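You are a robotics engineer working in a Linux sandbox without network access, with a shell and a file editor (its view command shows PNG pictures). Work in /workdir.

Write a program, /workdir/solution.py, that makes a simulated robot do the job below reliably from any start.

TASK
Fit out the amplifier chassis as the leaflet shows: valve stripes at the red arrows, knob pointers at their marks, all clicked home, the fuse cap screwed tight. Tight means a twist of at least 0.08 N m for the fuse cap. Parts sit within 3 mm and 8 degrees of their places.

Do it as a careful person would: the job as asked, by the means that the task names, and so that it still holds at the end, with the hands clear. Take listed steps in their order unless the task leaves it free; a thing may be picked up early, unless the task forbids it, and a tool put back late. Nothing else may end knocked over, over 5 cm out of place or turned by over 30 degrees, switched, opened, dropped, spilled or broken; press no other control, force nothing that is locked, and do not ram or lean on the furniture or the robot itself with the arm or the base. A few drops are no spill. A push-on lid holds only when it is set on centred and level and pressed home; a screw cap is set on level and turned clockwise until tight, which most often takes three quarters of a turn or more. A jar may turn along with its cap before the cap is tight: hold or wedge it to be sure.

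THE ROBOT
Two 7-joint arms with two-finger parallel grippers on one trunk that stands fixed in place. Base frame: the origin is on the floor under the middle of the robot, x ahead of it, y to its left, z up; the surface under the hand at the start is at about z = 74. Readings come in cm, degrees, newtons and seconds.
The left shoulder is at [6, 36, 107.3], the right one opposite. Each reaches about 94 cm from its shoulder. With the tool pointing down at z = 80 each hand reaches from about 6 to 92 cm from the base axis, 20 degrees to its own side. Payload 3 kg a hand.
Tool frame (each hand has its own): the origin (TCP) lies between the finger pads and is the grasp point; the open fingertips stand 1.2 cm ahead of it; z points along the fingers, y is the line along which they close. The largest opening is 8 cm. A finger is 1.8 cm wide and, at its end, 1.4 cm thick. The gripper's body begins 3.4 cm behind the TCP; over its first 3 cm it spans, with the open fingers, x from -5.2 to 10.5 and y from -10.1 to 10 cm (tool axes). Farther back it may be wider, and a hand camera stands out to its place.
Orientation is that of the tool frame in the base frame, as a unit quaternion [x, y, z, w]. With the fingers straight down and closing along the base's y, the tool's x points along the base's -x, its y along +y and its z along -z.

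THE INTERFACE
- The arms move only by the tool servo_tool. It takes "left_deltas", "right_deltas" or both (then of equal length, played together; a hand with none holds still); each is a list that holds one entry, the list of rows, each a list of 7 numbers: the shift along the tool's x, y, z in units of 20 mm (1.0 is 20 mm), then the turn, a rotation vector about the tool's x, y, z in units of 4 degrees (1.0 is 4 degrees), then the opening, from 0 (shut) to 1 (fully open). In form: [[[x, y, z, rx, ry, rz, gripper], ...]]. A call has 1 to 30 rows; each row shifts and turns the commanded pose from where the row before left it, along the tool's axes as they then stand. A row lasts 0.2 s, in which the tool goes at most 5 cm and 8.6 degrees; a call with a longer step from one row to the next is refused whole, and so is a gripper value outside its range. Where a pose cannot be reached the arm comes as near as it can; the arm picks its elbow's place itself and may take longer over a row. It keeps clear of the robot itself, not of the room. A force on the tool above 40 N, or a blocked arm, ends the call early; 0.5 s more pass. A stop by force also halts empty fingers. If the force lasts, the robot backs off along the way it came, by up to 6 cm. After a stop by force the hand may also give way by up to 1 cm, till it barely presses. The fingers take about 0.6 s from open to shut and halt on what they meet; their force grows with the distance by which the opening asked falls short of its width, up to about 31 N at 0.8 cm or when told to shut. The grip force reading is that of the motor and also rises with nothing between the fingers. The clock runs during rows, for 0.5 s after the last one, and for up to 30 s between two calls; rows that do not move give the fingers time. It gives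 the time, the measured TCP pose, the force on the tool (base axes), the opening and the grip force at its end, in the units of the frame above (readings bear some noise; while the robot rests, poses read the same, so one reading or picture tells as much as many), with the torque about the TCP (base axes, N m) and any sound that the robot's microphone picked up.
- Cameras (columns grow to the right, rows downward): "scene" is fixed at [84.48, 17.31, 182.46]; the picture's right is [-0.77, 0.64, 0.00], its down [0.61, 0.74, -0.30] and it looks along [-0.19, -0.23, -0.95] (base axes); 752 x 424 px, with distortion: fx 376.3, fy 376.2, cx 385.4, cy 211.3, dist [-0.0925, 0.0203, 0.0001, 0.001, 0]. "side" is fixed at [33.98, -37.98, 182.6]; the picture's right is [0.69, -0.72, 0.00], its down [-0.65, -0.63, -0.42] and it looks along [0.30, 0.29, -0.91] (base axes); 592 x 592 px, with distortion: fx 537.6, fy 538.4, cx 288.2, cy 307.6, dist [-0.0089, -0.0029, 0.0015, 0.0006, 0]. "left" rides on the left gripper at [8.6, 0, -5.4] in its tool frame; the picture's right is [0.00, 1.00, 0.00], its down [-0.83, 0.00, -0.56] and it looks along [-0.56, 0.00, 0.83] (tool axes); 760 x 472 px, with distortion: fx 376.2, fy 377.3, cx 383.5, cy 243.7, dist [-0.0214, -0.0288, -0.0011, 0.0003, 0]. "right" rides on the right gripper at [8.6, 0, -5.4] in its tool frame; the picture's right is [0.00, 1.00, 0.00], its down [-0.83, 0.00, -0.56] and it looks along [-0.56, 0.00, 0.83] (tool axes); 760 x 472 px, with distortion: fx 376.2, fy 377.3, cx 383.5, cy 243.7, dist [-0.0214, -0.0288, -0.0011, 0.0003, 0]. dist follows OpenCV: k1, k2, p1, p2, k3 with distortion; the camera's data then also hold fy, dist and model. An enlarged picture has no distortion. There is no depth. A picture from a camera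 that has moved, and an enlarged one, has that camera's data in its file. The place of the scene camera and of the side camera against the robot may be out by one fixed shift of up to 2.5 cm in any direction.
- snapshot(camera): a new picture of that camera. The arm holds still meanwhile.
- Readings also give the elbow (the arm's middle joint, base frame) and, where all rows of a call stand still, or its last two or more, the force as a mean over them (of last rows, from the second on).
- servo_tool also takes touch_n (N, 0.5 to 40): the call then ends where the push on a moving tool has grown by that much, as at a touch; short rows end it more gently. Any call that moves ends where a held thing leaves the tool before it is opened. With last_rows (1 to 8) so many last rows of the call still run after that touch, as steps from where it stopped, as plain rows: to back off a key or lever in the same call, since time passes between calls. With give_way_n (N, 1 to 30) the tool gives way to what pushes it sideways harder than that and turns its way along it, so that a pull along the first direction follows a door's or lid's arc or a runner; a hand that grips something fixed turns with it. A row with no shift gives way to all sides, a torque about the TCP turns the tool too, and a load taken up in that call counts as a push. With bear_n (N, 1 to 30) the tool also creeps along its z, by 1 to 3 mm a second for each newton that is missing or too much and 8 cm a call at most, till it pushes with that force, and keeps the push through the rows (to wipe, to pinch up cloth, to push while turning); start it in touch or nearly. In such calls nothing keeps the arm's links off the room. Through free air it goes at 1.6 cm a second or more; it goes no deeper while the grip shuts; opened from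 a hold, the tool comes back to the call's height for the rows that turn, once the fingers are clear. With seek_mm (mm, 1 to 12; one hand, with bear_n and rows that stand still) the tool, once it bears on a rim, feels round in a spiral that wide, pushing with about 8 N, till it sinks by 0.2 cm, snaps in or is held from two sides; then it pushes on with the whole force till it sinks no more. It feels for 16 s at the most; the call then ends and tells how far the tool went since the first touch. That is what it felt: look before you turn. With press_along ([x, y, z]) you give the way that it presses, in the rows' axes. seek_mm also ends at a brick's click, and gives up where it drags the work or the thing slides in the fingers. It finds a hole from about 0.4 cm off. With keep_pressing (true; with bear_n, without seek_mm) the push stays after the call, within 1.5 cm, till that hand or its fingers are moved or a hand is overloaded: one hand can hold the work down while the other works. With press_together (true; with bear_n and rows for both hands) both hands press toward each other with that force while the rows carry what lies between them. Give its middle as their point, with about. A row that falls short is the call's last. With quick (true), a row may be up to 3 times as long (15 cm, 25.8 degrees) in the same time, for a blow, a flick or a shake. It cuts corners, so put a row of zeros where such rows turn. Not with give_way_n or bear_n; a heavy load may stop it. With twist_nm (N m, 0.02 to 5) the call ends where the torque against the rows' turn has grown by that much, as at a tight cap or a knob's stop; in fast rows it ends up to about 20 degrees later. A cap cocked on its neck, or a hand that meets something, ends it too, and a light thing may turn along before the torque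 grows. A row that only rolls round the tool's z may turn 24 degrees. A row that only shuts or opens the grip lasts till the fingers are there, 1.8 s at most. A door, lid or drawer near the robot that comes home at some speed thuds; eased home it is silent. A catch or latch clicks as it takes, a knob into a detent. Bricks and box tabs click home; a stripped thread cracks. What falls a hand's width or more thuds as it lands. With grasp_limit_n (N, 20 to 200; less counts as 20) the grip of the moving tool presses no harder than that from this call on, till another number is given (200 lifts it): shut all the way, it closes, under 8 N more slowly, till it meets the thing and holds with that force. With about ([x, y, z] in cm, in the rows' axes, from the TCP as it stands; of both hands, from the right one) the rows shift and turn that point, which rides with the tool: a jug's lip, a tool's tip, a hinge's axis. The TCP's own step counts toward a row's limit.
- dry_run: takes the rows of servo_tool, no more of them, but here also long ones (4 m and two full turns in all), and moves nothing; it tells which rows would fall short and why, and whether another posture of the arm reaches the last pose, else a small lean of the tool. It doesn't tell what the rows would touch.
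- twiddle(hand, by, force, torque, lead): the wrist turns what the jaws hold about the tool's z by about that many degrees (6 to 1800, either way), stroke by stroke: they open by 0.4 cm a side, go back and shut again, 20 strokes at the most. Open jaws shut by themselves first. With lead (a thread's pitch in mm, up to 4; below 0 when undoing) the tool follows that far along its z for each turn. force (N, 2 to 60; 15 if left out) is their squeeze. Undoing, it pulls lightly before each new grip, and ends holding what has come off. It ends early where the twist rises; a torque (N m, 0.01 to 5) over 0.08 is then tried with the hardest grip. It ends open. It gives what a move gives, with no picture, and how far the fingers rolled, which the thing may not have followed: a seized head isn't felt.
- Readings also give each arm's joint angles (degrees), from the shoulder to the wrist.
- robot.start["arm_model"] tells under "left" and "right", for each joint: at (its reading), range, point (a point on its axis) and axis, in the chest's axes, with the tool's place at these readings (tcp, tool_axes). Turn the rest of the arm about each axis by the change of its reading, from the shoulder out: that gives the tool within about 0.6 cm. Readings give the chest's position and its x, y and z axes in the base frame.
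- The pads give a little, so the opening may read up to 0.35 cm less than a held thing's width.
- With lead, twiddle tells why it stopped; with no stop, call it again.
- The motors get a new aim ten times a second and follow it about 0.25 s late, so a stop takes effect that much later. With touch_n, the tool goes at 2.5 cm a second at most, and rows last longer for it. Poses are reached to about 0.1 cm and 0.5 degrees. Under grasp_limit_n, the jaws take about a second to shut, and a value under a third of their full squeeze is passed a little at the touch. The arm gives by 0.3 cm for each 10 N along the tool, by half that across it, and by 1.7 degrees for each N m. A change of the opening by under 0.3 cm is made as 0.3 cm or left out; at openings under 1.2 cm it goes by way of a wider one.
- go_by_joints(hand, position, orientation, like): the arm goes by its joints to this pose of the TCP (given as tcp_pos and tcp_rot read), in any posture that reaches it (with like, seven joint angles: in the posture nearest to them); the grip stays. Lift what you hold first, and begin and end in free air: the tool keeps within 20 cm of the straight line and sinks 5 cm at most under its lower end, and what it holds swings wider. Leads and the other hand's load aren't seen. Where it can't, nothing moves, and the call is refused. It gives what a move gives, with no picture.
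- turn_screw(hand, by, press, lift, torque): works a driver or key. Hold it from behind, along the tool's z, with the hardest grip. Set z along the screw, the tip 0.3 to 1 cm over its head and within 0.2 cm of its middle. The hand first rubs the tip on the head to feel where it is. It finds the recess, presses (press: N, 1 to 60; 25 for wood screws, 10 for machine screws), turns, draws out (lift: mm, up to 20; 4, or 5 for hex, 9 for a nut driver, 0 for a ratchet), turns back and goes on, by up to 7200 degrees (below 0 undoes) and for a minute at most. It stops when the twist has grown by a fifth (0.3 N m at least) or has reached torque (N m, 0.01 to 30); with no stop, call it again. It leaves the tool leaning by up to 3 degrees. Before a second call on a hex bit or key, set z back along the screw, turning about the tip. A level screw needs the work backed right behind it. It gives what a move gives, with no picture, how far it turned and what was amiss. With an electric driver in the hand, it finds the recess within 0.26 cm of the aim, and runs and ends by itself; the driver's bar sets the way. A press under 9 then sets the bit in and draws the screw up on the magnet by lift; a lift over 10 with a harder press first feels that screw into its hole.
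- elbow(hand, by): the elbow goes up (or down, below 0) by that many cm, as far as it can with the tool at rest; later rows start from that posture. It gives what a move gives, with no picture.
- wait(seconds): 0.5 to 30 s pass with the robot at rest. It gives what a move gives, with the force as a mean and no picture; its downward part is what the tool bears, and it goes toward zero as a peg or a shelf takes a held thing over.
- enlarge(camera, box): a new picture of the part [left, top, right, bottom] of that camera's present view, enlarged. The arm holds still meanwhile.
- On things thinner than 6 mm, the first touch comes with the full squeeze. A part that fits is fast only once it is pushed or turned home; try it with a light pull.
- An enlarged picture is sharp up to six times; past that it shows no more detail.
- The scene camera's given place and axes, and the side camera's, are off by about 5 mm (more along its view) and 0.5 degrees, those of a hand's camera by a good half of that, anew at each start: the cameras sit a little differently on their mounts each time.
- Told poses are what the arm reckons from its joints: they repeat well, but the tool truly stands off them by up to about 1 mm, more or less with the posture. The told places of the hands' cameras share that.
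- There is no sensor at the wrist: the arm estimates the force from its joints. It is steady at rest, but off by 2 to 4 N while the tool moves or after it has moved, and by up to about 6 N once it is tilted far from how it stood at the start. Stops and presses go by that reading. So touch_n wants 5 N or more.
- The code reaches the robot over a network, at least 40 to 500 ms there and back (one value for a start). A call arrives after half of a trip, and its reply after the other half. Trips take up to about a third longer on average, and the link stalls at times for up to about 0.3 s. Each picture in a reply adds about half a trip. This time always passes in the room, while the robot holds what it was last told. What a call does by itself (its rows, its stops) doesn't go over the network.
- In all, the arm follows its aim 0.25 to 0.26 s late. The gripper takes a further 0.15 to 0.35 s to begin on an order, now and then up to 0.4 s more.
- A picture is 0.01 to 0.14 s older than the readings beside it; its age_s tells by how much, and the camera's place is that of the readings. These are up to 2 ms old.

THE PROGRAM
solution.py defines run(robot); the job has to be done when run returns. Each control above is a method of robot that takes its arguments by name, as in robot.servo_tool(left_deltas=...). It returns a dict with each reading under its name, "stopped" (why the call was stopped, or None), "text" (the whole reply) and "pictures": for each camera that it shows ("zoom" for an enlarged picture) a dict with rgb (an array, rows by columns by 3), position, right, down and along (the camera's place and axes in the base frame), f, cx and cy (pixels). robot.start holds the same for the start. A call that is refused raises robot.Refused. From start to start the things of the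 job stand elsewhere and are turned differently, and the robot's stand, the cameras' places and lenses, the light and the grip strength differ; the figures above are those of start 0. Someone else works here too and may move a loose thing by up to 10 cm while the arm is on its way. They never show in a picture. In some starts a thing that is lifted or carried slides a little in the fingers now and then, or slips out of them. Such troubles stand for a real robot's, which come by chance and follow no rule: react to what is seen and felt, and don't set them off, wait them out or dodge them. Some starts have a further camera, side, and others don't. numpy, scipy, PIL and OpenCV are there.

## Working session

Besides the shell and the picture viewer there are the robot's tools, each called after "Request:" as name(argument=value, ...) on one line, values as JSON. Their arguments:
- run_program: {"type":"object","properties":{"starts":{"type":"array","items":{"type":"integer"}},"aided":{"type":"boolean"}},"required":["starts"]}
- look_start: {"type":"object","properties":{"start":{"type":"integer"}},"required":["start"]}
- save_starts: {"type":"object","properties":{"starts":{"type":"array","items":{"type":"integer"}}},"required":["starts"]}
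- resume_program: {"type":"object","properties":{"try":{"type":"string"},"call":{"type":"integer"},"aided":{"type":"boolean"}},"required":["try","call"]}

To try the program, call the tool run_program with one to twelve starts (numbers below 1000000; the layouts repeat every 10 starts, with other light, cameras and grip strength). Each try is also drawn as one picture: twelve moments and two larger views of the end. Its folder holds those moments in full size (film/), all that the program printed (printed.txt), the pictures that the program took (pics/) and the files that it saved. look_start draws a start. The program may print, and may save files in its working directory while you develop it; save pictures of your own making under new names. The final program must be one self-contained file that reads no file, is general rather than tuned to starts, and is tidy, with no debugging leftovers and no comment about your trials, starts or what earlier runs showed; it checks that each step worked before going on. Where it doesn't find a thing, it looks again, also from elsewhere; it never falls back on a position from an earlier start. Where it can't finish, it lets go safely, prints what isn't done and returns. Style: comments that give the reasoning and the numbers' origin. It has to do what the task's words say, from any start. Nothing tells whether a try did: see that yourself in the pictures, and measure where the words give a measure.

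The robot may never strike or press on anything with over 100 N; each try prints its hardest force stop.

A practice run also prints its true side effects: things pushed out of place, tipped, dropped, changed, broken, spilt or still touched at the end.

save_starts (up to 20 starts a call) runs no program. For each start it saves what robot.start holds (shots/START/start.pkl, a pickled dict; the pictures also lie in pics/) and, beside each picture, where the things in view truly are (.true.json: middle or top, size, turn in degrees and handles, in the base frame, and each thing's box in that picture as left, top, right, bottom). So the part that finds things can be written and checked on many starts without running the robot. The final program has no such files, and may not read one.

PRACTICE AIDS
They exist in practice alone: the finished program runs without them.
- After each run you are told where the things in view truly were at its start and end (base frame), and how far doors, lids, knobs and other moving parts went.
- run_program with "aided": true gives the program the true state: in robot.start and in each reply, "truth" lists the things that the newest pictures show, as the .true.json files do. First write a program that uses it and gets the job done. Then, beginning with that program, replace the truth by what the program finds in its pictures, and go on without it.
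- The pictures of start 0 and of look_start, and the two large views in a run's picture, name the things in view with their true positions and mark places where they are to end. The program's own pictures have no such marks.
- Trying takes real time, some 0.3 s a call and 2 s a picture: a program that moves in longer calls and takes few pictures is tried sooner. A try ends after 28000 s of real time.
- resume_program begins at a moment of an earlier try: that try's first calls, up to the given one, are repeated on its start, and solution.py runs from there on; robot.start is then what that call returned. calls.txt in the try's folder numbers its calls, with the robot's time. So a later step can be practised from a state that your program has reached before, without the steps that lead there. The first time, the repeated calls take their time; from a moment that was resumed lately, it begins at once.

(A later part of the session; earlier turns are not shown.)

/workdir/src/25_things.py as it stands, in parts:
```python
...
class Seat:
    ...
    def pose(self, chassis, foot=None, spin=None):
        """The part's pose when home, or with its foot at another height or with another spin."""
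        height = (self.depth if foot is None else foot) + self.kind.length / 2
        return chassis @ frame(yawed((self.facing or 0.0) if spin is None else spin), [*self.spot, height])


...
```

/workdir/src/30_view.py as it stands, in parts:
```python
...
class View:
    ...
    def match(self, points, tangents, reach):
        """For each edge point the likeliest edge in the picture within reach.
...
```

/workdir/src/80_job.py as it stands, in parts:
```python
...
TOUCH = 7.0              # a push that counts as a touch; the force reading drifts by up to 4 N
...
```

View /workdir/runs/015_start2/film.png

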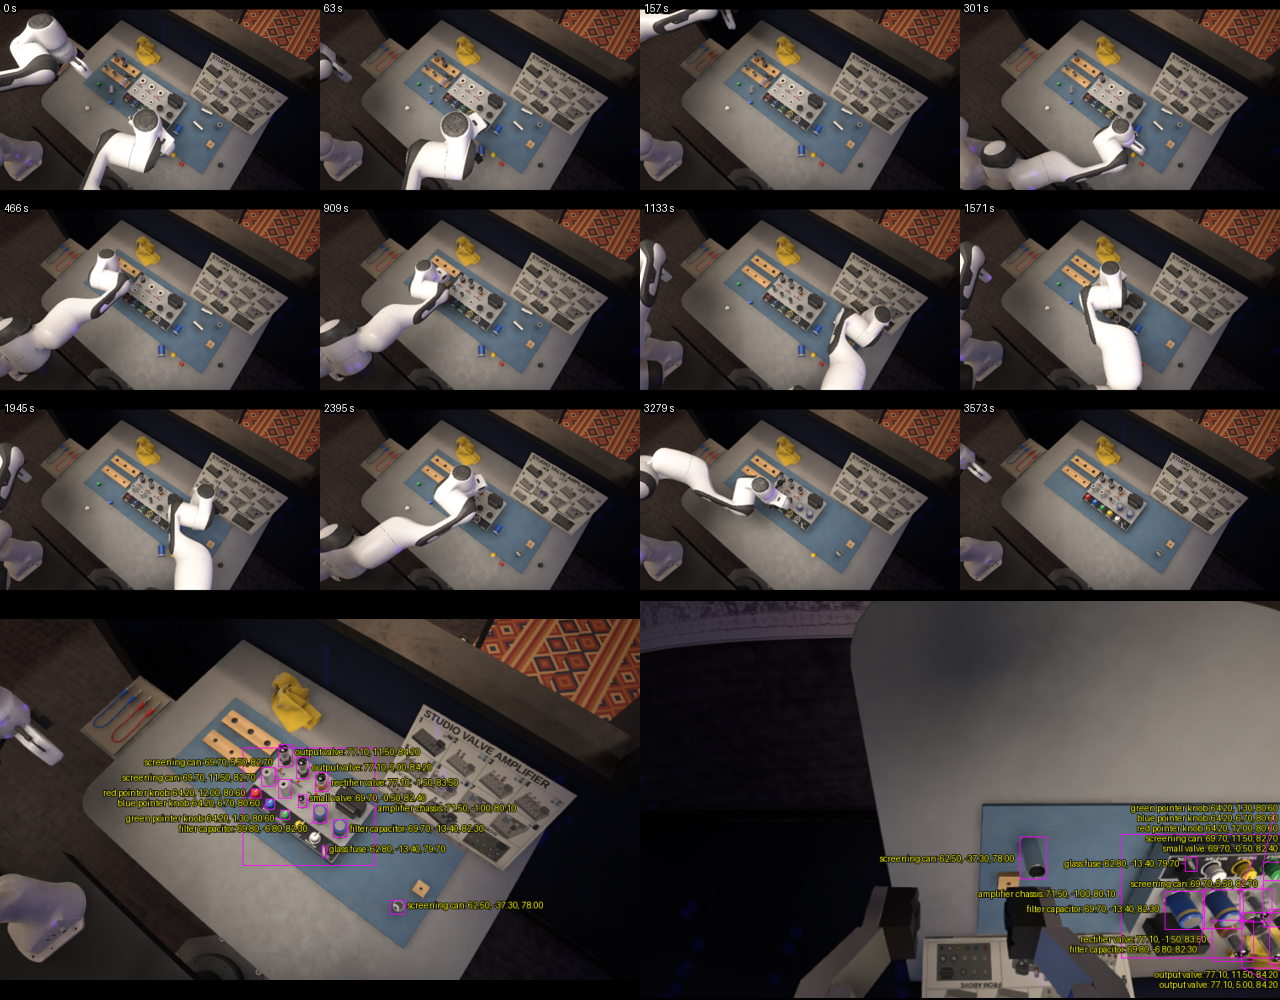

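```bash
cd /workdir; cat > dev/log.sh <<'EOF'
#!/bin/bash
# log.sh run [from to]  - condensed log
grep -v "^      [a-z]" runs/$1/printed.txt | sed 's/ stops so far: [0-9]*, the hardest at [0-9]* N//' | grep -v "^    #.*g=[0-9.]*$" | sed 's/stopped in row 5 (.* hand): it sank and bears again.*/SANK/; s/the [a-z]* tool went since the first touch/went/; s/stopped in row [0-9]* (.* hand): the force on the tool changed by as much.*/TOUCH/; s/{.seek_mm.: \([0-9.]*\), .bear_n.: \([0-9.]*\)}/seek\1,\2/; s/| truth [a-z ]*/| /; s/; the commanded pose.*//; s/array//; s/hand out of reach, approached as far as the arm can/REACH/; s/  */ /g; s/ marked False//' | cut -c1-${W:-210} | awk -v a=${2:-0} -v b=${3:-99999} '{ if (match($0,/#[0-9]+/)) n=substr($0,RSTART+1,RLENGTH-1)+0; if (n>=a && n<=b) print }'
EOF
chmod +x dev/log.sh; dev/log.sh 015_start2 440 1000 | grep -v "^ gripped\|^ hover.*score 0.[6-9]\|^ chassis.*0\.[6-9][0-9]*)$" | head -150
```

```text
 #440 t=1242 r {'touch_n': 5.0} p=[64.73, -30.54, 76.64] F=[-1.5, -0.9, 3.6] o=2.62 g=30.6 TOUCH
 study #442-446 screening can views 2 score 0.82 [ 63.65 -31.31 76.14] tilt 89.7/-120 spin 150.4 moved [-0.58 0.24 0.11] | [63.6, -31.3, 76.2] tilt 90 yaw 150.0
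 move #446 right cost 20.3 lean 30/60 w 2.8 op 4.8 from [ 62.55 -33.25 76.47] to [ 61.56 -27.48 80.29] 
 held #455 score 0.99 shift [-0.14 0.01 -0.03] turn [0.02 0.78 0.04] hold [-1.93 0.01 1.37] world [ 61.46 -27.2 79.43] | [61.5, -27.2, 79.5] tilt 1 yaw -57.0
 #457 t=1286 r {'touch_n': 5.0} p=[61.5, -27.38, 80.35] F=[-5.1, 0.2, -0.3] o=2.71 g=31.2 TOUCH
 study #459-464 screening can views 2 score 0.82 [ 61.52 -27.27 78.05] tilt 0.0/-113 spin 29.5 moved [ 0.1 -0.06 0.06] | [61.5, -27.2, 78.0] tilt 0 yaw -57.0
 move #464 right cost 3.1 lean 8/7 w 2.8 op 4.8 from [ 61.57 -27.3 80.59] to [69.65 5.38 85.24] SEAT
 held #473 score 0.92 shift [-0.09 -0.07 0.04] turn [ 0.13 -0.38 -0.02] hold [ 0.16 -0.07 2.53] world [69.96 5.34 89.8 ] | [69.9, 5.3, 89.9] tilt 0 yaw -176.0
 #475 t=1339 r seek4.0,28.0 p=[69.65, 5.44, 85.09] F=[-2.4, -1.3, 2.6] o=2.69 g=31.0 went: [0.1, 0.03, -0.96] heard: snap SANK
 study #478-481 screening can views 2 score 0.93 [69.74 5.47 82.6 ] tilt 0.2/151 spin -90.2 moved [-0.1 -0. 0.04] off seat [ 0.03 0.06 -0.1 ] | [69.7, 5.5, 82.5] tilt 1 yaw -38.0
=== 8 screening can #481 t=1351 real=927
 study #481-486 screening can views 2 score 0.73 [ 85.36 -28.32 76.18] tilt 91.1/100 spin 9.7 moved [ 0.11 -0.17 -0.02] | [85.4, -28.3, 76.2] tilt 90 yaw 10.0
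 move #486 right cost 33.7 lean 10/10 w 6.5 op 8.0 from [ 85.31 -28.32 76.48] to [ 81.15 -29.37 76.49] 
 held #494 score 0.57 shift [-0.46 -0. 0.35] turn [ 0.12 -0. -0.06] hold [-0.52 -0. 0.52] world [ 80.94 -29.22 77.23] | [81.2, -29.4, 77.6] tilt 91 yaw 149.0
 held #496 score 0.60 shift [ 0.06 -0.01 0.02] turn [-0.02 -0. 0.06] hold [-0.46 -0.01 0.54] world [ 81.24 -29.39 77.7 ] | [81.5, -29.6, 78.0] tilt 92 yaw 146.0
 #498 t=1402 r {'touch_n': 5.0} p=[81.55, -29.61, 76.45] F=[0.0, -0.5, 3.0] o=6.49 g=30.7 TOUCH
 study #500-505 screening can views 2 score 0.69 [ 81.83 -29.85 76.14] tilt 90.1/-120 spin 150.2 moved [ 0.67 -0.47 0.23] | [81.8, -29.8, 76.2] tilt 90 yaw 150.0
 move #505 right cost 16.8 lean 45/45 w 2.8 op 4.8 from [ 80.65 -31.91 76.46] to [ 77.6 -24.33 80.43] 
 held #514 score 0.84 shift [-0.03 -0.03 -0.21] turn [ 0.08 -17.21 -0.08] hold [ 1.36 -0.03 1.7 ] world [ 77.63 -24.15 79.76] | [77.6, -24.1, 79.6] tilt 180 yaw -80.0
 held #516 score 0.78 shift [ 0.03 -0.01 -0.04] turn [-0.04 0.39 0.02] hold [ 1.39 -0.04 1.66] world [ 77.63 -24.1 79.59] | [77.6, -24.0, 79.4] tilt 163 yaw -80.0
 #518 t=1452 r {'touch_n': 5.0} p=[77.61, -23.52, 80.64] F=[-1.9, -0.2, 0.4] o=2.65 g=31.0 TOUCH
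 study #520-525 screening can views 2 score 0.51 [ 77.71 -23.71 78.56] tilt 18.4/-103 spin 32.1 moved [0.06 0.25 0.04] | [77.6, -24.9, 78.0] tilt 180 yaw -79.0
 move #525 right cost 10.5 lean 4/15 w 2.8 op 4.8 from [ 77.56 -24.34 80.51] to [ 77.8 -24. 80.1] 
 hover #527 score 0.52 shift [ 0.07 -0.03 -0. ]
 held #533 score 0.66 shift [0.37 0.01 1.03] turn [-0.08 21.92 -0.02] hold [-0.2 0.01 3.02] world [ 77.58 -23.36 78.73] | [77.4, -22.8, 79.5] tilt 162 yaw 138.0
 held #535 score 0.69 shift [ 0.12 0. -0.08] turn [ 0.02 0.63 -0. ] hold [-0.07 0.01 2.94] world [ 77.82 -23.9 79.72] | [77.5, -23.2, 80.1] tilt 177 yaw 136.0
 #537 t=1499 r {'touch_n': 5.0} p=[77.59, -23.5, 80.92] F=[-1.4, 0.0, 4.6] o=2.71 g=31.7 TOUCH
 study #539-544 screening can views 2 score 0.66 [ 77.61 -23.58 78.05] tilt 0.0/-3 spin -113.1 moved [-0.12 0.34 0.04] | [77.5, -23.5, 78.0] tilt 180 yaw 137.0
 move #544 right cost 2.2 lean 0/0 w 2.8 op 4.8 from [ 77.61 -23.58 80.6 ] to [69.7 -0.59 85.25] SEAT
 held #552 score 0.73 shift [-0.42 -0.02 0.4 ] turn [0.05 2.25 0. ] hold [-0.47 -0.02 2.97] world [69.79 -0.11 89.61] | [69.8, -0.6, 90.0] tilt 180 yaw 110.0
 held #554 score 0.73 shift [-0. -0.01 -0.02] turn [-0.06 1.28 0. ] hold [-0.47 -0.03 2.95] world [69.73 -0.58 89.86] | [69.7, -1.0, 90.2] tilt 178 yaw 109.0
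 #556 t=1554 r seek4.0,28.0 p=[69.9, -1.05, 90.74] F=[-1.3, -0.9, 9.2] o=2.65 g=30.8 went: [0.09, 0.11, -0.29]
 #557 t=1571 r seek4.0,28.0 p=[69.82, -1.03, 90.74] F=[0.7, -1.0, 9.5] o=2.65 g=30.6 went: [-0.06, 0.05, 0.0]
 #558 t=1588 r seek4.0,28.0 p=[69.83, -1.05, 90.75] F=[-0.1, -0.2, 8.9] o=2.65 g=31.0 went: [0.01, -0.01, 0.0]
Trouble: the screening can didn't go into its seat.
 held #561 score 0.70 shift [-0.07 0.02 -0.01] turn [-0.12 -0.15 0.01] hold [-0.54 -0.01 2.94] world [ 77.6 -24.05 79.54] | [77.7, -24.5, 80.0] tilt 176 yaw 117.0
 #563 t=1600 r {'touch_n': 5.0} p=[77.67, -24.59, 80.61] F=[-1.4, 0.6, 2.1] o=2.65 g=31.2 TOUCH
 study #567-572 screening can views 2 score 0.70 [ 77.61 -24.13 78.05] tilt 0.0/153 spin -128.7 moved [ 0.07 -0.25 0.34] | [77.6, -24.1, 78.0] tilt 180 yaw 117.0
 move #572 right cost 2.2 lean 0/0 w 2.8 op 4.8 from [ 77.61 -24.13 80.6 ] to [69.7 -0.59 85.25] SEAT
 held #581 score 0.69 shift [-0.08 0.01 0.11] turn [-0.02 1.63 0. ] hold [-0.15 0.01 2.67] world [69.86 -0.41 89.72] | [69.8, -0.6, 89.8] tilt 179 yaw 86.0
 #583 t=1659 r seek4.0,28.0 p=[69.71, -0.78, 90.83] F=[-1.0, 0.8, 8.5] o=2.71 g=30.7 went: [-0.05, -0.05, -0.01]
 #584 t=1676 r seek4.0,28.0 p=[69.72, -0.74, 90.8] F=[-2.5, -1.0, 9.2] o=2.71 g=30.8 went: [0.01, 0.04, -0.03]
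 #585 t=1693 r seek4.0,28.0 p=[69.7, -0.69, 90.77] F=[0.0, -0.5, 9.8] o=2.71 g=30.9 went: [-0.01, 0.03, -0.01]
Trouble: the screening can didn't go into its seat.
 held #588 score 0.72 shift [-0.13 -0. 0.05] turn [ 0.05 -0.06 -0. ] hold [-0.28 0. 2.72] world [ 77.65 -23.88 79.45] | [77.6, -24.2, 79.6] tilt 179 yaw 84.0
 #590 t=1705 r {'touch_n': 5.0} p=[77.57, -24.38, 80.6] F=[-0.9, 0.3, 2.5] o=2.71 g=31.2 TOUCH
 study #594-599 screening can views 2 score 0.69 [ 77.58 -24.28 78.05] tilt 0.0/5 spin -158.3 moved [ 0.01 -0.25 0.17] | [77.5, -24.2, 78.0] tilt 180 yaw 84.0
 move #599 right cost 2.2 lean 0/0 w 2.8 op 4.8 from [ 77.58 -24.28 80.6 ] to [69.7 -0.59 85.25] SEAT
 hover #602 score 0.59 shift [-0.04 0.05 -0.01]
 held #608 score 0.75 shift [-0.22 -0.02 -0.16] turn [0.05 2.58 0. ] hold [-0.21 -0.02 2.37] world [69.77 -0.3 90.21] | [69.7, -0.5, 90.0] tilt 180 yaw 52.0
 #610 t=1766 r seek4.0,28.0 p=[69.74, -0.79, 90.73] F=[-1.0, 0.0, 9.8] o=2.69 g=31.3 went: [0.0, -0.01, -0.02]
 #611 t=1783 r seek4.0,28.0 p=[69.75, -0.72, 90.74] F=[-2.8, -2.2, 9.5] o=2.69 g=31.0 went: [-0.01, 0.07, -0.01]
 #612 t=1800 r seek4.0,28.0 p=[69.75, -0.65, 90.72] F=[-1.7, -3.6, 7.0] o=2.67 g=31.6 went: [0.03, 0.07, -0.02]
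Trouble: the screening can didn't go into its seat.
 held #615 score 0.74 shift [-0.36 -0. 0.48] turn [0.03 1.5 0. ] hold [-0.57 -0.02 2.86] world [ 77.52 -23.64 79.01] | [77.6, -24.3, 79.4] tilt 178 yaw 58.0
 held #617 score 0.69 shift [ 0.05 -0.01 -0.07] turn [-0.05 -0.37 0. ] hold [-0.51 -0.03 2.79] world [ 77.61 -24.08 79.61] | [77.7, -24.7, 79.9] tilt 177 yaw 58.0
 #619 t=1815 r {'touch_n': 5.0} p=[77.72, -24.67, 80.55] F=[-1.0, -0.4, 2.5] o=2.67 g=30.9 TOUCH
 study #623-628 screening can views 2 score 0.67 [ 77.71 -24.49 78.05] tilt 0.0/54 spin -177.2 moved [ 0.09 -0.5 0.25] | [77.7, -24.4, 78.0] tilt 180 yaw 58.0
 move #628 right cost 2.2 lean 0/0 w 2.8 op 4.8 from [ 77.71 -24.49 80.6 ] to [69.7 -0.59 85.25] SEAT
 held #636 score 0.72 shift [-0.04 -0.04 0.05] turn [-0.02 1.2 -0. ] hold [-0.03 -0.04 2.61] world [69.68 -0.58 89.85] | [69.7, -0.7, 89.9] tilt 180 yaw 75.0
 #638 t=1872 r seek4.0,28.0 p=[69.71, -0.62, 90.81] F=[-0.3, -0.4, 9.4] o=2.65 g=30.5 went: [-0.02, -0.03, -0.01]
 #639 t=1889 r seek4.0,28.0 p=[69.67, -0.62, 90.81] F=[-0.2, -0.7, 8.6] o=2.65 g=31.0 went: [-0.05, -0.01, 0.01]
 #640 t=1906 r seek4.0,28.0 p=[69.62, -0.67, 90.82] F=[-0.5, -0.2, 9.1] o=2.65 g=31.2 went: [-0.03, -0.04, 0.0]
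Trouble: the screening can didn't go into its seat.
 held #643 score 0.66 shift [-0.17 0. 0.08] turn [-0.03 -0.17 0. ] hold [-0.2 -0.04 2.69] world [ 77.46 -23.89 79.47] | [77.5, -24.1, 79.6] tilt 179 yaw 85.0
 #645 t=1918 r {'touch_n': 5.0} p=[77.67, -24.23, 80.61] F=[-0.3, -0.9, 2.1] o=2.65 g=31.1 TOUCH
 study #649-654 screening can views 2 score 0.64 [ 77.67 -24.1 78.05] tilt 0.0/123 spin -150.6 moved [ 0. -0.11 0.13] | [77.6, -24.2, 78.0] tilt 180 yaw 84.0
 move #654 right cost 2.2 lean 0/0 w 2.8 op 4.8 from [ 77.67 -24.1 80.6 ] to [69.7 -0.59 85.25] SEAT
 held #663 score 0.68 shift [-0.03 0.02 0.09] turn [-0.08 1.32 0. ] hold [0.1 0.02 2.68] world [69.67 -0.45 89.87] | [69.7, -0.6, 90.0] tilt 179 yaw 54.0
 #665 t=1978 r seek4.0,28.0 p=[69.81, -0.54, 90.85] F=[-1.3, 0.8, 7.5] o=2.71 g=31.0 went: [-0.04, -0.08, 0.0]
 #666 t=1994 r seek4.0,28.0 p=[69.8, -0.56, 90.83] F=[-1.3, -1.5, 9.1] o=2.71 g=31.3 went: [-0.01, -0.03, -0.03]
 #667 t=2011 r seek4.0,28.0 p=[69.77, -0.51, 90.81] F=[-1.7, -0.5, 9.7] o=2.69 g=30.8 went: [-0.03, 0.05, -0.02]
Trouble: the screening can didn't go into its seat.
 held #670 score 0.70 shift [-0.12 -0.05 0.02] turn [ 0.04 -0.58 -0. ] hold [-0.03 -0.03 2.69] world [ 77.69 -23.95 79.59] | [77.6, -24.1, 79.8] tilt 178 yaw 22.0
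 #672 t=2024 r {'touch_n': 5.0} p=[77.55, -24.0, 80.6] F=[-0.5, -0.4, 2.8] o=2.69 g=31.2 TOUCH
 study #676-680 screening can views 2 score 0.69 [ 77.54 -24.11 78.05] tilt 0.0/-126 spin 149.8 moved [-0.07 -0.15 0.14] | [77.5, -24.1, 78.0] tilt 180 yaw 22.0
 move #680 right cost 2.2 lean 0/0 w 2.8 op 4.8 from [ 77.54 -24.11 80.6 ] to [69.7 -0.59 85.25] SEAT
 held #688 score 0.69 shift [-0.09 0.01 0.12] turn [-0.03 1.51 -0. ] hold [-0.05 0.01 2.67] world [69.53 -0.46 89.77] | [69.5, -0.6, 89.9] tilt 179 yaw 33.0
 #690 t=2079 r seek4.0,28.0 p=[69.74, -0.68, 90.79] F=[-1.5, -0.2, 9.2] o=2.73 g=30.8 went: [-0.03, -0.01, -0.01]
 #691 t=2096 r seek4.0,28.0 p=[69.72, -0.71, 90.78] F=[-0.3, 0.1, 9.1] o=2.71 g=31.4 went: [-0.02, -0.03, -0.01]
 #692 t=2113 r seek4.0,28.0 p=[69.68, -0.73, 90.76] F=[-0.9, -0.5, 9.0] o=2.71 g=30.9 went: [-0.04, -0.01, -0.01]
Trouble: the screening can didn't go into its seat.
 held #695 score 0.72 shift [ 0.22 -0.02 -0.66] turn [ 0.03 -5.36 0. ] hold [ 0.17 -0.01 2.01] world [ 77.58 -24.28 80.26] | [77.5, -24.1, 79.8] tilt 178 yaw 43.0
 held #697 score 0.67 shift [ 0.09 -0.01 -0.01] turn [0.01 1.51 0. ] hold [ 0.25 -0.02 1.99] world [ 77.64 -24.02 79.58] | [77.6, -23.9, 79.1] tilt 177 yaw 42.0
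 #699 t=2126 r {'touch_n': 5.0} p=[77.56, -23.75, 80.6] F=[-1.4, 0.6, 2.9] o=2.71 g=30.6 TOUCH
 study #703-708 screening can views 2 score 0.72 [ 77.63 -23.96 78.05] tilt 0.0/122 spin 173.6 moved [-0.01 0.12 -0.57] | [77.6, -24.0, 78.0] tilt 180 yaw 43.0
 move #708 right cost 2.2 lean 0/0 w 2.8 op 4.8 from [ 77.63 -23.96 80.6 ] to [69.7 -0.59 85.25] SEAT
 held #717 score 0.67 shift [-0.06 -0.02 0.1 ] turn [-0.04 1.69 -0. ] hold [-0.02 -0.02 2.64] world [69.81 -0.52 89.78] | [69.8, -0.7, 89.9] tilt 179 yaw 19.0
 #719 t=2186 r seek4.0,28.0 p=[69.72, -0.57, 90.78] F=[-0.8, 0.1, 8.3] o=2.65 g=30.6 went: [-0.07, 0.03, -0.03]
 #720 t=2203 r seek4.0,28.0 p=[69.67, -0.57, 90.78] F=[0.0, -0.4, 8.7] o=2.65 g=31.0 went: [-0.05, -0.01, 0.0]
 #721 t=2220 r seek4.0,28.0 p=[69.6, -0.6, 90.77] F=[-0.1, 0.0, 9.6] o=2.65 g=31.8 went: [-0.05, -0.01, 0.0]
Trouble: the screening can didn't go into its seat.
=== 9 filter capacitor #721 t=2220 real=1888
 study #721-727 filter capacitor views 2 score 0.83 [ 52.25 -21.18 75.74] tilt 89.8/-140 spin -50.3 moved [0.02 0.04 0.03] | [52.3, -21.1, 75.7] tilt 90 yaw 121.0
 move #727 left cost 26.2 lean 45/45 w 3.5 op 4.3 from [ 51.29 -21.98 76.09] to [59.52 28.53 78.96] 
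 held #738 score 0.70 shift [0.04 0.06 0.03] turn [-0.04 -0.5 0.04] hold [0.67 0.06 1.08] world [59.43 28.15 79.21] | [59.4, 28.2, 79.2] tilt 1 yaw 71.0
 #740 t=2276 l {'touch_n': 5.0} p=[59.48, 28.49, 79.03] F=[-1.8, 0.5, 1.8] o=3.42 g=31.1 TOUCH
 study #742-747 filter capacitor views 2 score 0.96 [59.41 28.18 77.7 ] tilt 0.0/-69 spin 16.9 moved [-0.02 -0.02 -0.08] | [59.4, 28.3, 77.7] tilt 0 yaw 70.0
 move #747 left cost 3.1 lean 8/7 w 3.5 op 5.5 from [59.41 28.18 79.4 ] to [69.7 -6.89 84.01] SEAT
 #754 t=2306 l p=[61.53, 20.89, 85.05] F=[-0.5, 1.4, -1.2] o=0.59 g=0.0 stopped in row 9 (left hand): the held thing left the tool
Trouble: the left arm was stopped on its way: stopped in row 9 (left hand): the held thing left the tool
Trouble: the filter capacitor slipped out of the fingers.
 held #760 score 0.58 shift [-0.11 0.05 0.06] turn [-0.04 -0.41 0. ] hold [-0.12 0.03 2.7 ] world [ 62.3 -37.16 79.55] | [62.5, -37.3, 79.7] tilt 179 yaw 75.0
 #762 t=2331 r {'touch_n': 5.0} p=[62.58, -37.32, 80.57] F=[-2.2, -0.5, 2.2] o=2.65 g=30.8 TOUCH
found 18 #775 t=2363 real=2008 chassis [71.5 -1.09 79.3 ] tilt 0.1/90 spin -0.0 holders 3
 study #775-779 filter capacitor views 2 score 0.95 [61.01 23.77 77.7 ] tilt 0.0/-25 spin 0.0 moved [ 0.01 -0.01 0. ] | [61.0, 23.9, 77.7] tilt 0 yaw 42.0
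 move #779 left cost 2.9 lean 8/7 w 3.5 op 5.5 from [61.01 23.77 79.4 ] to [69.7 -6.89 84.01] SEAT
 held #789 score 0.76 shift [-0.38 0.04 0.33] turn [0. 1.47 0. ] hold [-0.6 0.04 2.08] world [69.39 -7.12 84.71] | [69.6, -7.0, 85.0] tilt 0 yaw -139.0
 held #791 score 0.80 shift [ 0.11 0.02 -0.11] turn [-0.06 -0.26 -0.01] hold [-0.49 0.06 1.97] world [69.78 -6.83 85.12] | [69.9, -6.7, 85.3] tilt 1 yaw -139.0
 #793 t=2409 l seek4.0,28.0 p=[69.86, -6.8, 84.07] F=[0.1, 2.0, 2.8] o=3.4 g=31.5 went: [-0.09, -0.08, -1.38] heard: snap SANK
 study #796-798 filter capacitor views 2 score 0.70 [69.77 -6.89 82.34] tilt 1.2/11 spin -179.9 moved [0.1 0.09 0.28] off seat [0.07 0. 0.03] | [69.8, -6.8, 82.3] tilt 0 yaw -138.0
=== 10 filter capacitor #798 t=2419 real=2049
 study #798-805 filter capacitor views 2 score 0.82 [ 66.57 -21.06 76.5 ] tilt 89.8/-178 spin 91.5 moved [0.01 0.03 0.04] | [66.6, -21.0, 76.5] tilt 90 yaw 92.0
 move #805 right cost 34.3 lean 20/10 w 5.8 op 7.8 from [ 66.58 -21.16 76.78] to [ 67.25 -30.17 76.85] 
 held #813 score 0.81 shift [-0.1 0. 0.01] turn [ 0.07 -0. -0.04] hold [-0.08 0. 0.34] world [ 67.24 -30.15 78.05] | [67.2, -30.2, 78.1] tilt 91 yaw 31.0
 #815 t=2467 r {'touch_n': 5.0} p=[67.21, -30.23, 76.88] F=[-1.3, -0.3, 4.3] o=5.78 g=31.1 TOUCH
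 study #817-821 filter capacitor views 2 score 0.84 [ 66.96 -30.33 76.53] tilt 90.3/120 spin 29.9 moved [-0.27 -0.12 -0. ] | [67.0, -30.4, 76.6] tilt 90 yaw 30.0
 move #821 right cost 21.4 lean 45/45 w 3.5 op 5.5 from [ 66.11 -28.86 76.52] to [ 76.8 -23.8 79.4] 
 held #829 score 0.79 shift [ 0.04 -0.03 -0.04] turn [ 0.04 -0.06 -0.04] hold [ 1.2 -0.03 1.11] world [ 76.88 -23.85 79.21] | [76.8, -23.8, 79.2] tilt 0 yaw -47.0
 #831 t=2507 r {'touch_n': 5.0} p=[76.82, -23.79, 79.35] F=[-3.7, 0.8, -1.2] o=3.4 g=30.8 TOUCH
 study #833-838 filter capacitor views 2 score 0.92 [ 76.84 -23.8 77.7 ] tilt 0.0/138 spin 6.7 moved [-0.03 0.05 -0.02] | [76.8, -23.8, 77.7] tilt 0 yaw -47.0
 move #838 right cost 1.5 lean 0/0 w 3.5 op 5.5 from [ 76.84 -23.8 79.4 ] to [ 69.69 -13.49 84.01] SEAT
 held #847 score 0.87 shift [-0.03 0. -0.02] turn [0.11 0.03 0. ] hold [-0.05 0. 1.73] world [ 69.67 -13.55 85.03] | [69.6, -13.5, 85.0] tilt 0 yaw -124.0
 #849 t=2549 r seek4.0,28.0 p=[69.71, -13.41, 84.05] F=[-2.9, -0.4, 4.7] o=3.42 g=31.0 went: [0.0, -0.02, -0.97] heard: snap SANK
 study #852-854 filter capacitor views 2 score 0.62 [ 69.8 -13.4 82.28] tilt 0.8/-159 spin -70.1 moved [ 0.05 -0.02 -0.04] off seat [ 0.1 0.09 -0.03] | [69.7, -13.4, 82.3] tilt 0 yaw -124.0
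=== 11 fuse #854 t=2559 real=2133
 study #854-859 fuse views 2 score 0.94 [ 71.03 -40.05 76.39] tilt 0.0/-79 spin -3.4 moved [0.1 0.03 0. ] | [71.0, -40.0, 76.4] tilt 0 yaw -90.0
 move #859 right cost 6.3 lean 0/0 w 0.6 op 2.6 from [ 71.03 -40.05 78.29] to [ 63.89 -14.59 82.91] SEAT
 held #867 score 0.95 shift [ 0.49 -0.05 0.74] turn [-0.07 20.69 -0. ] hold [ 0.4 -0.05 2.59] world [ 63.73 -15.07 83.69] | [63.9, -14.5, 84.4] tilt 0 yaw -47.0
 held #869 score 0.90 shift [-0.04 -0.02 -0.03] turn [-0.05 0.43 0.02] hold [ 0.35 -0.07 2.57] world [ 63.98 -14.52 84.44] | [64.0, -14.3, 85.3] tilt 21 yaw -45.0
 #871 t=2604 r seek4.0,10.0 p=[63.31, -14.31, 83.1] F=[-0.8, -0.7, 1.8] o=0.48 g=30.6 went: [-0.44, 0.69, -1.74] SANK
 study #874-876 fuse views 2 score 0.62 [ 63.57 -13.58 80.79] tilt 19.4/-109 spin 41.4 moved [-0.02 0.17 0.2 ] off seat [-0.33 1.01 -0.23] | [62.8, -13.4, 79.7] tilt 90 yaw -49.0
 study #876-880 fuse views 2 score 0.81 [ 63.41 -13.64 80.64] tilt 48.7/-59 spin 40.9 moved [-0.16 -0.06 -0.14] | [62.8, -13.4, 79.7] tilt 90 yaw -49.0
 move #880 right cost 29.0 lean 8/45 w 0.6 op 2.6 from [ 63.91 -14.6 82.06] to [ 63.83 -14.93 82.77] SEAT
Trouble: the fuse isn't between the fingers as it should be.
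found 18 #895 t=2656 real=2194 chassis [71.5 -1.09 79.3 ] tilt 0.1/90 spin -0.0 holders 3
 study #895-900 fuse views 2 score 0.76 [62.35 1.04 79.53] tilt 99.5/93 spin -0.5 moved [ 0.12 0.24 -0.37] 
Trouble: the fuse can't be taken.
 study #902-907 fuse views 2 score 0.76 [62.32 1.02 79.4 ] tilt 94.1/91 spin -0.1 moved [-0.04 -0.02 -0.13] 
Trouble: the fuse can't be taken.
 study #909-914 fuse views 2 score 0.78 [62.14 1.46 78.76] tilt 68.4/85 spin 15.9 moved [-0.18 0.44 -0.64] 
Trouble: the fuse can't be taken.
Trouble: the fuse isn't where it was.
found 18 #936 t=2760 real=2242 chassis [71.5 -1.09 79.3 ] tilt 0.1/90 spin -0.0 holders 3
 study #936-940 fuse views 2 score 0.46 [77.48 16.86 75. ] tilt 79.8/86 spin -0.6 moved [-0.21 -0.08 -0.51] 
Trouble: the fuse can't be taken.
 study #942-948 fuse views 3 score 0.47 [77.81 17.94 74.82] tilt 30.7/102 spin 19.1 moved [ 0.33 1.08 -0.18] 
Trouble: the fuse can't be taken.
 study #950-954 fuse views 2 score 0.59 [77.79 17.4 74.46] tilt 67.3/95 spin 23.0 moved [-0.01 -0.54 -0.35] 
Trouble: the fuse can't be taken.
```

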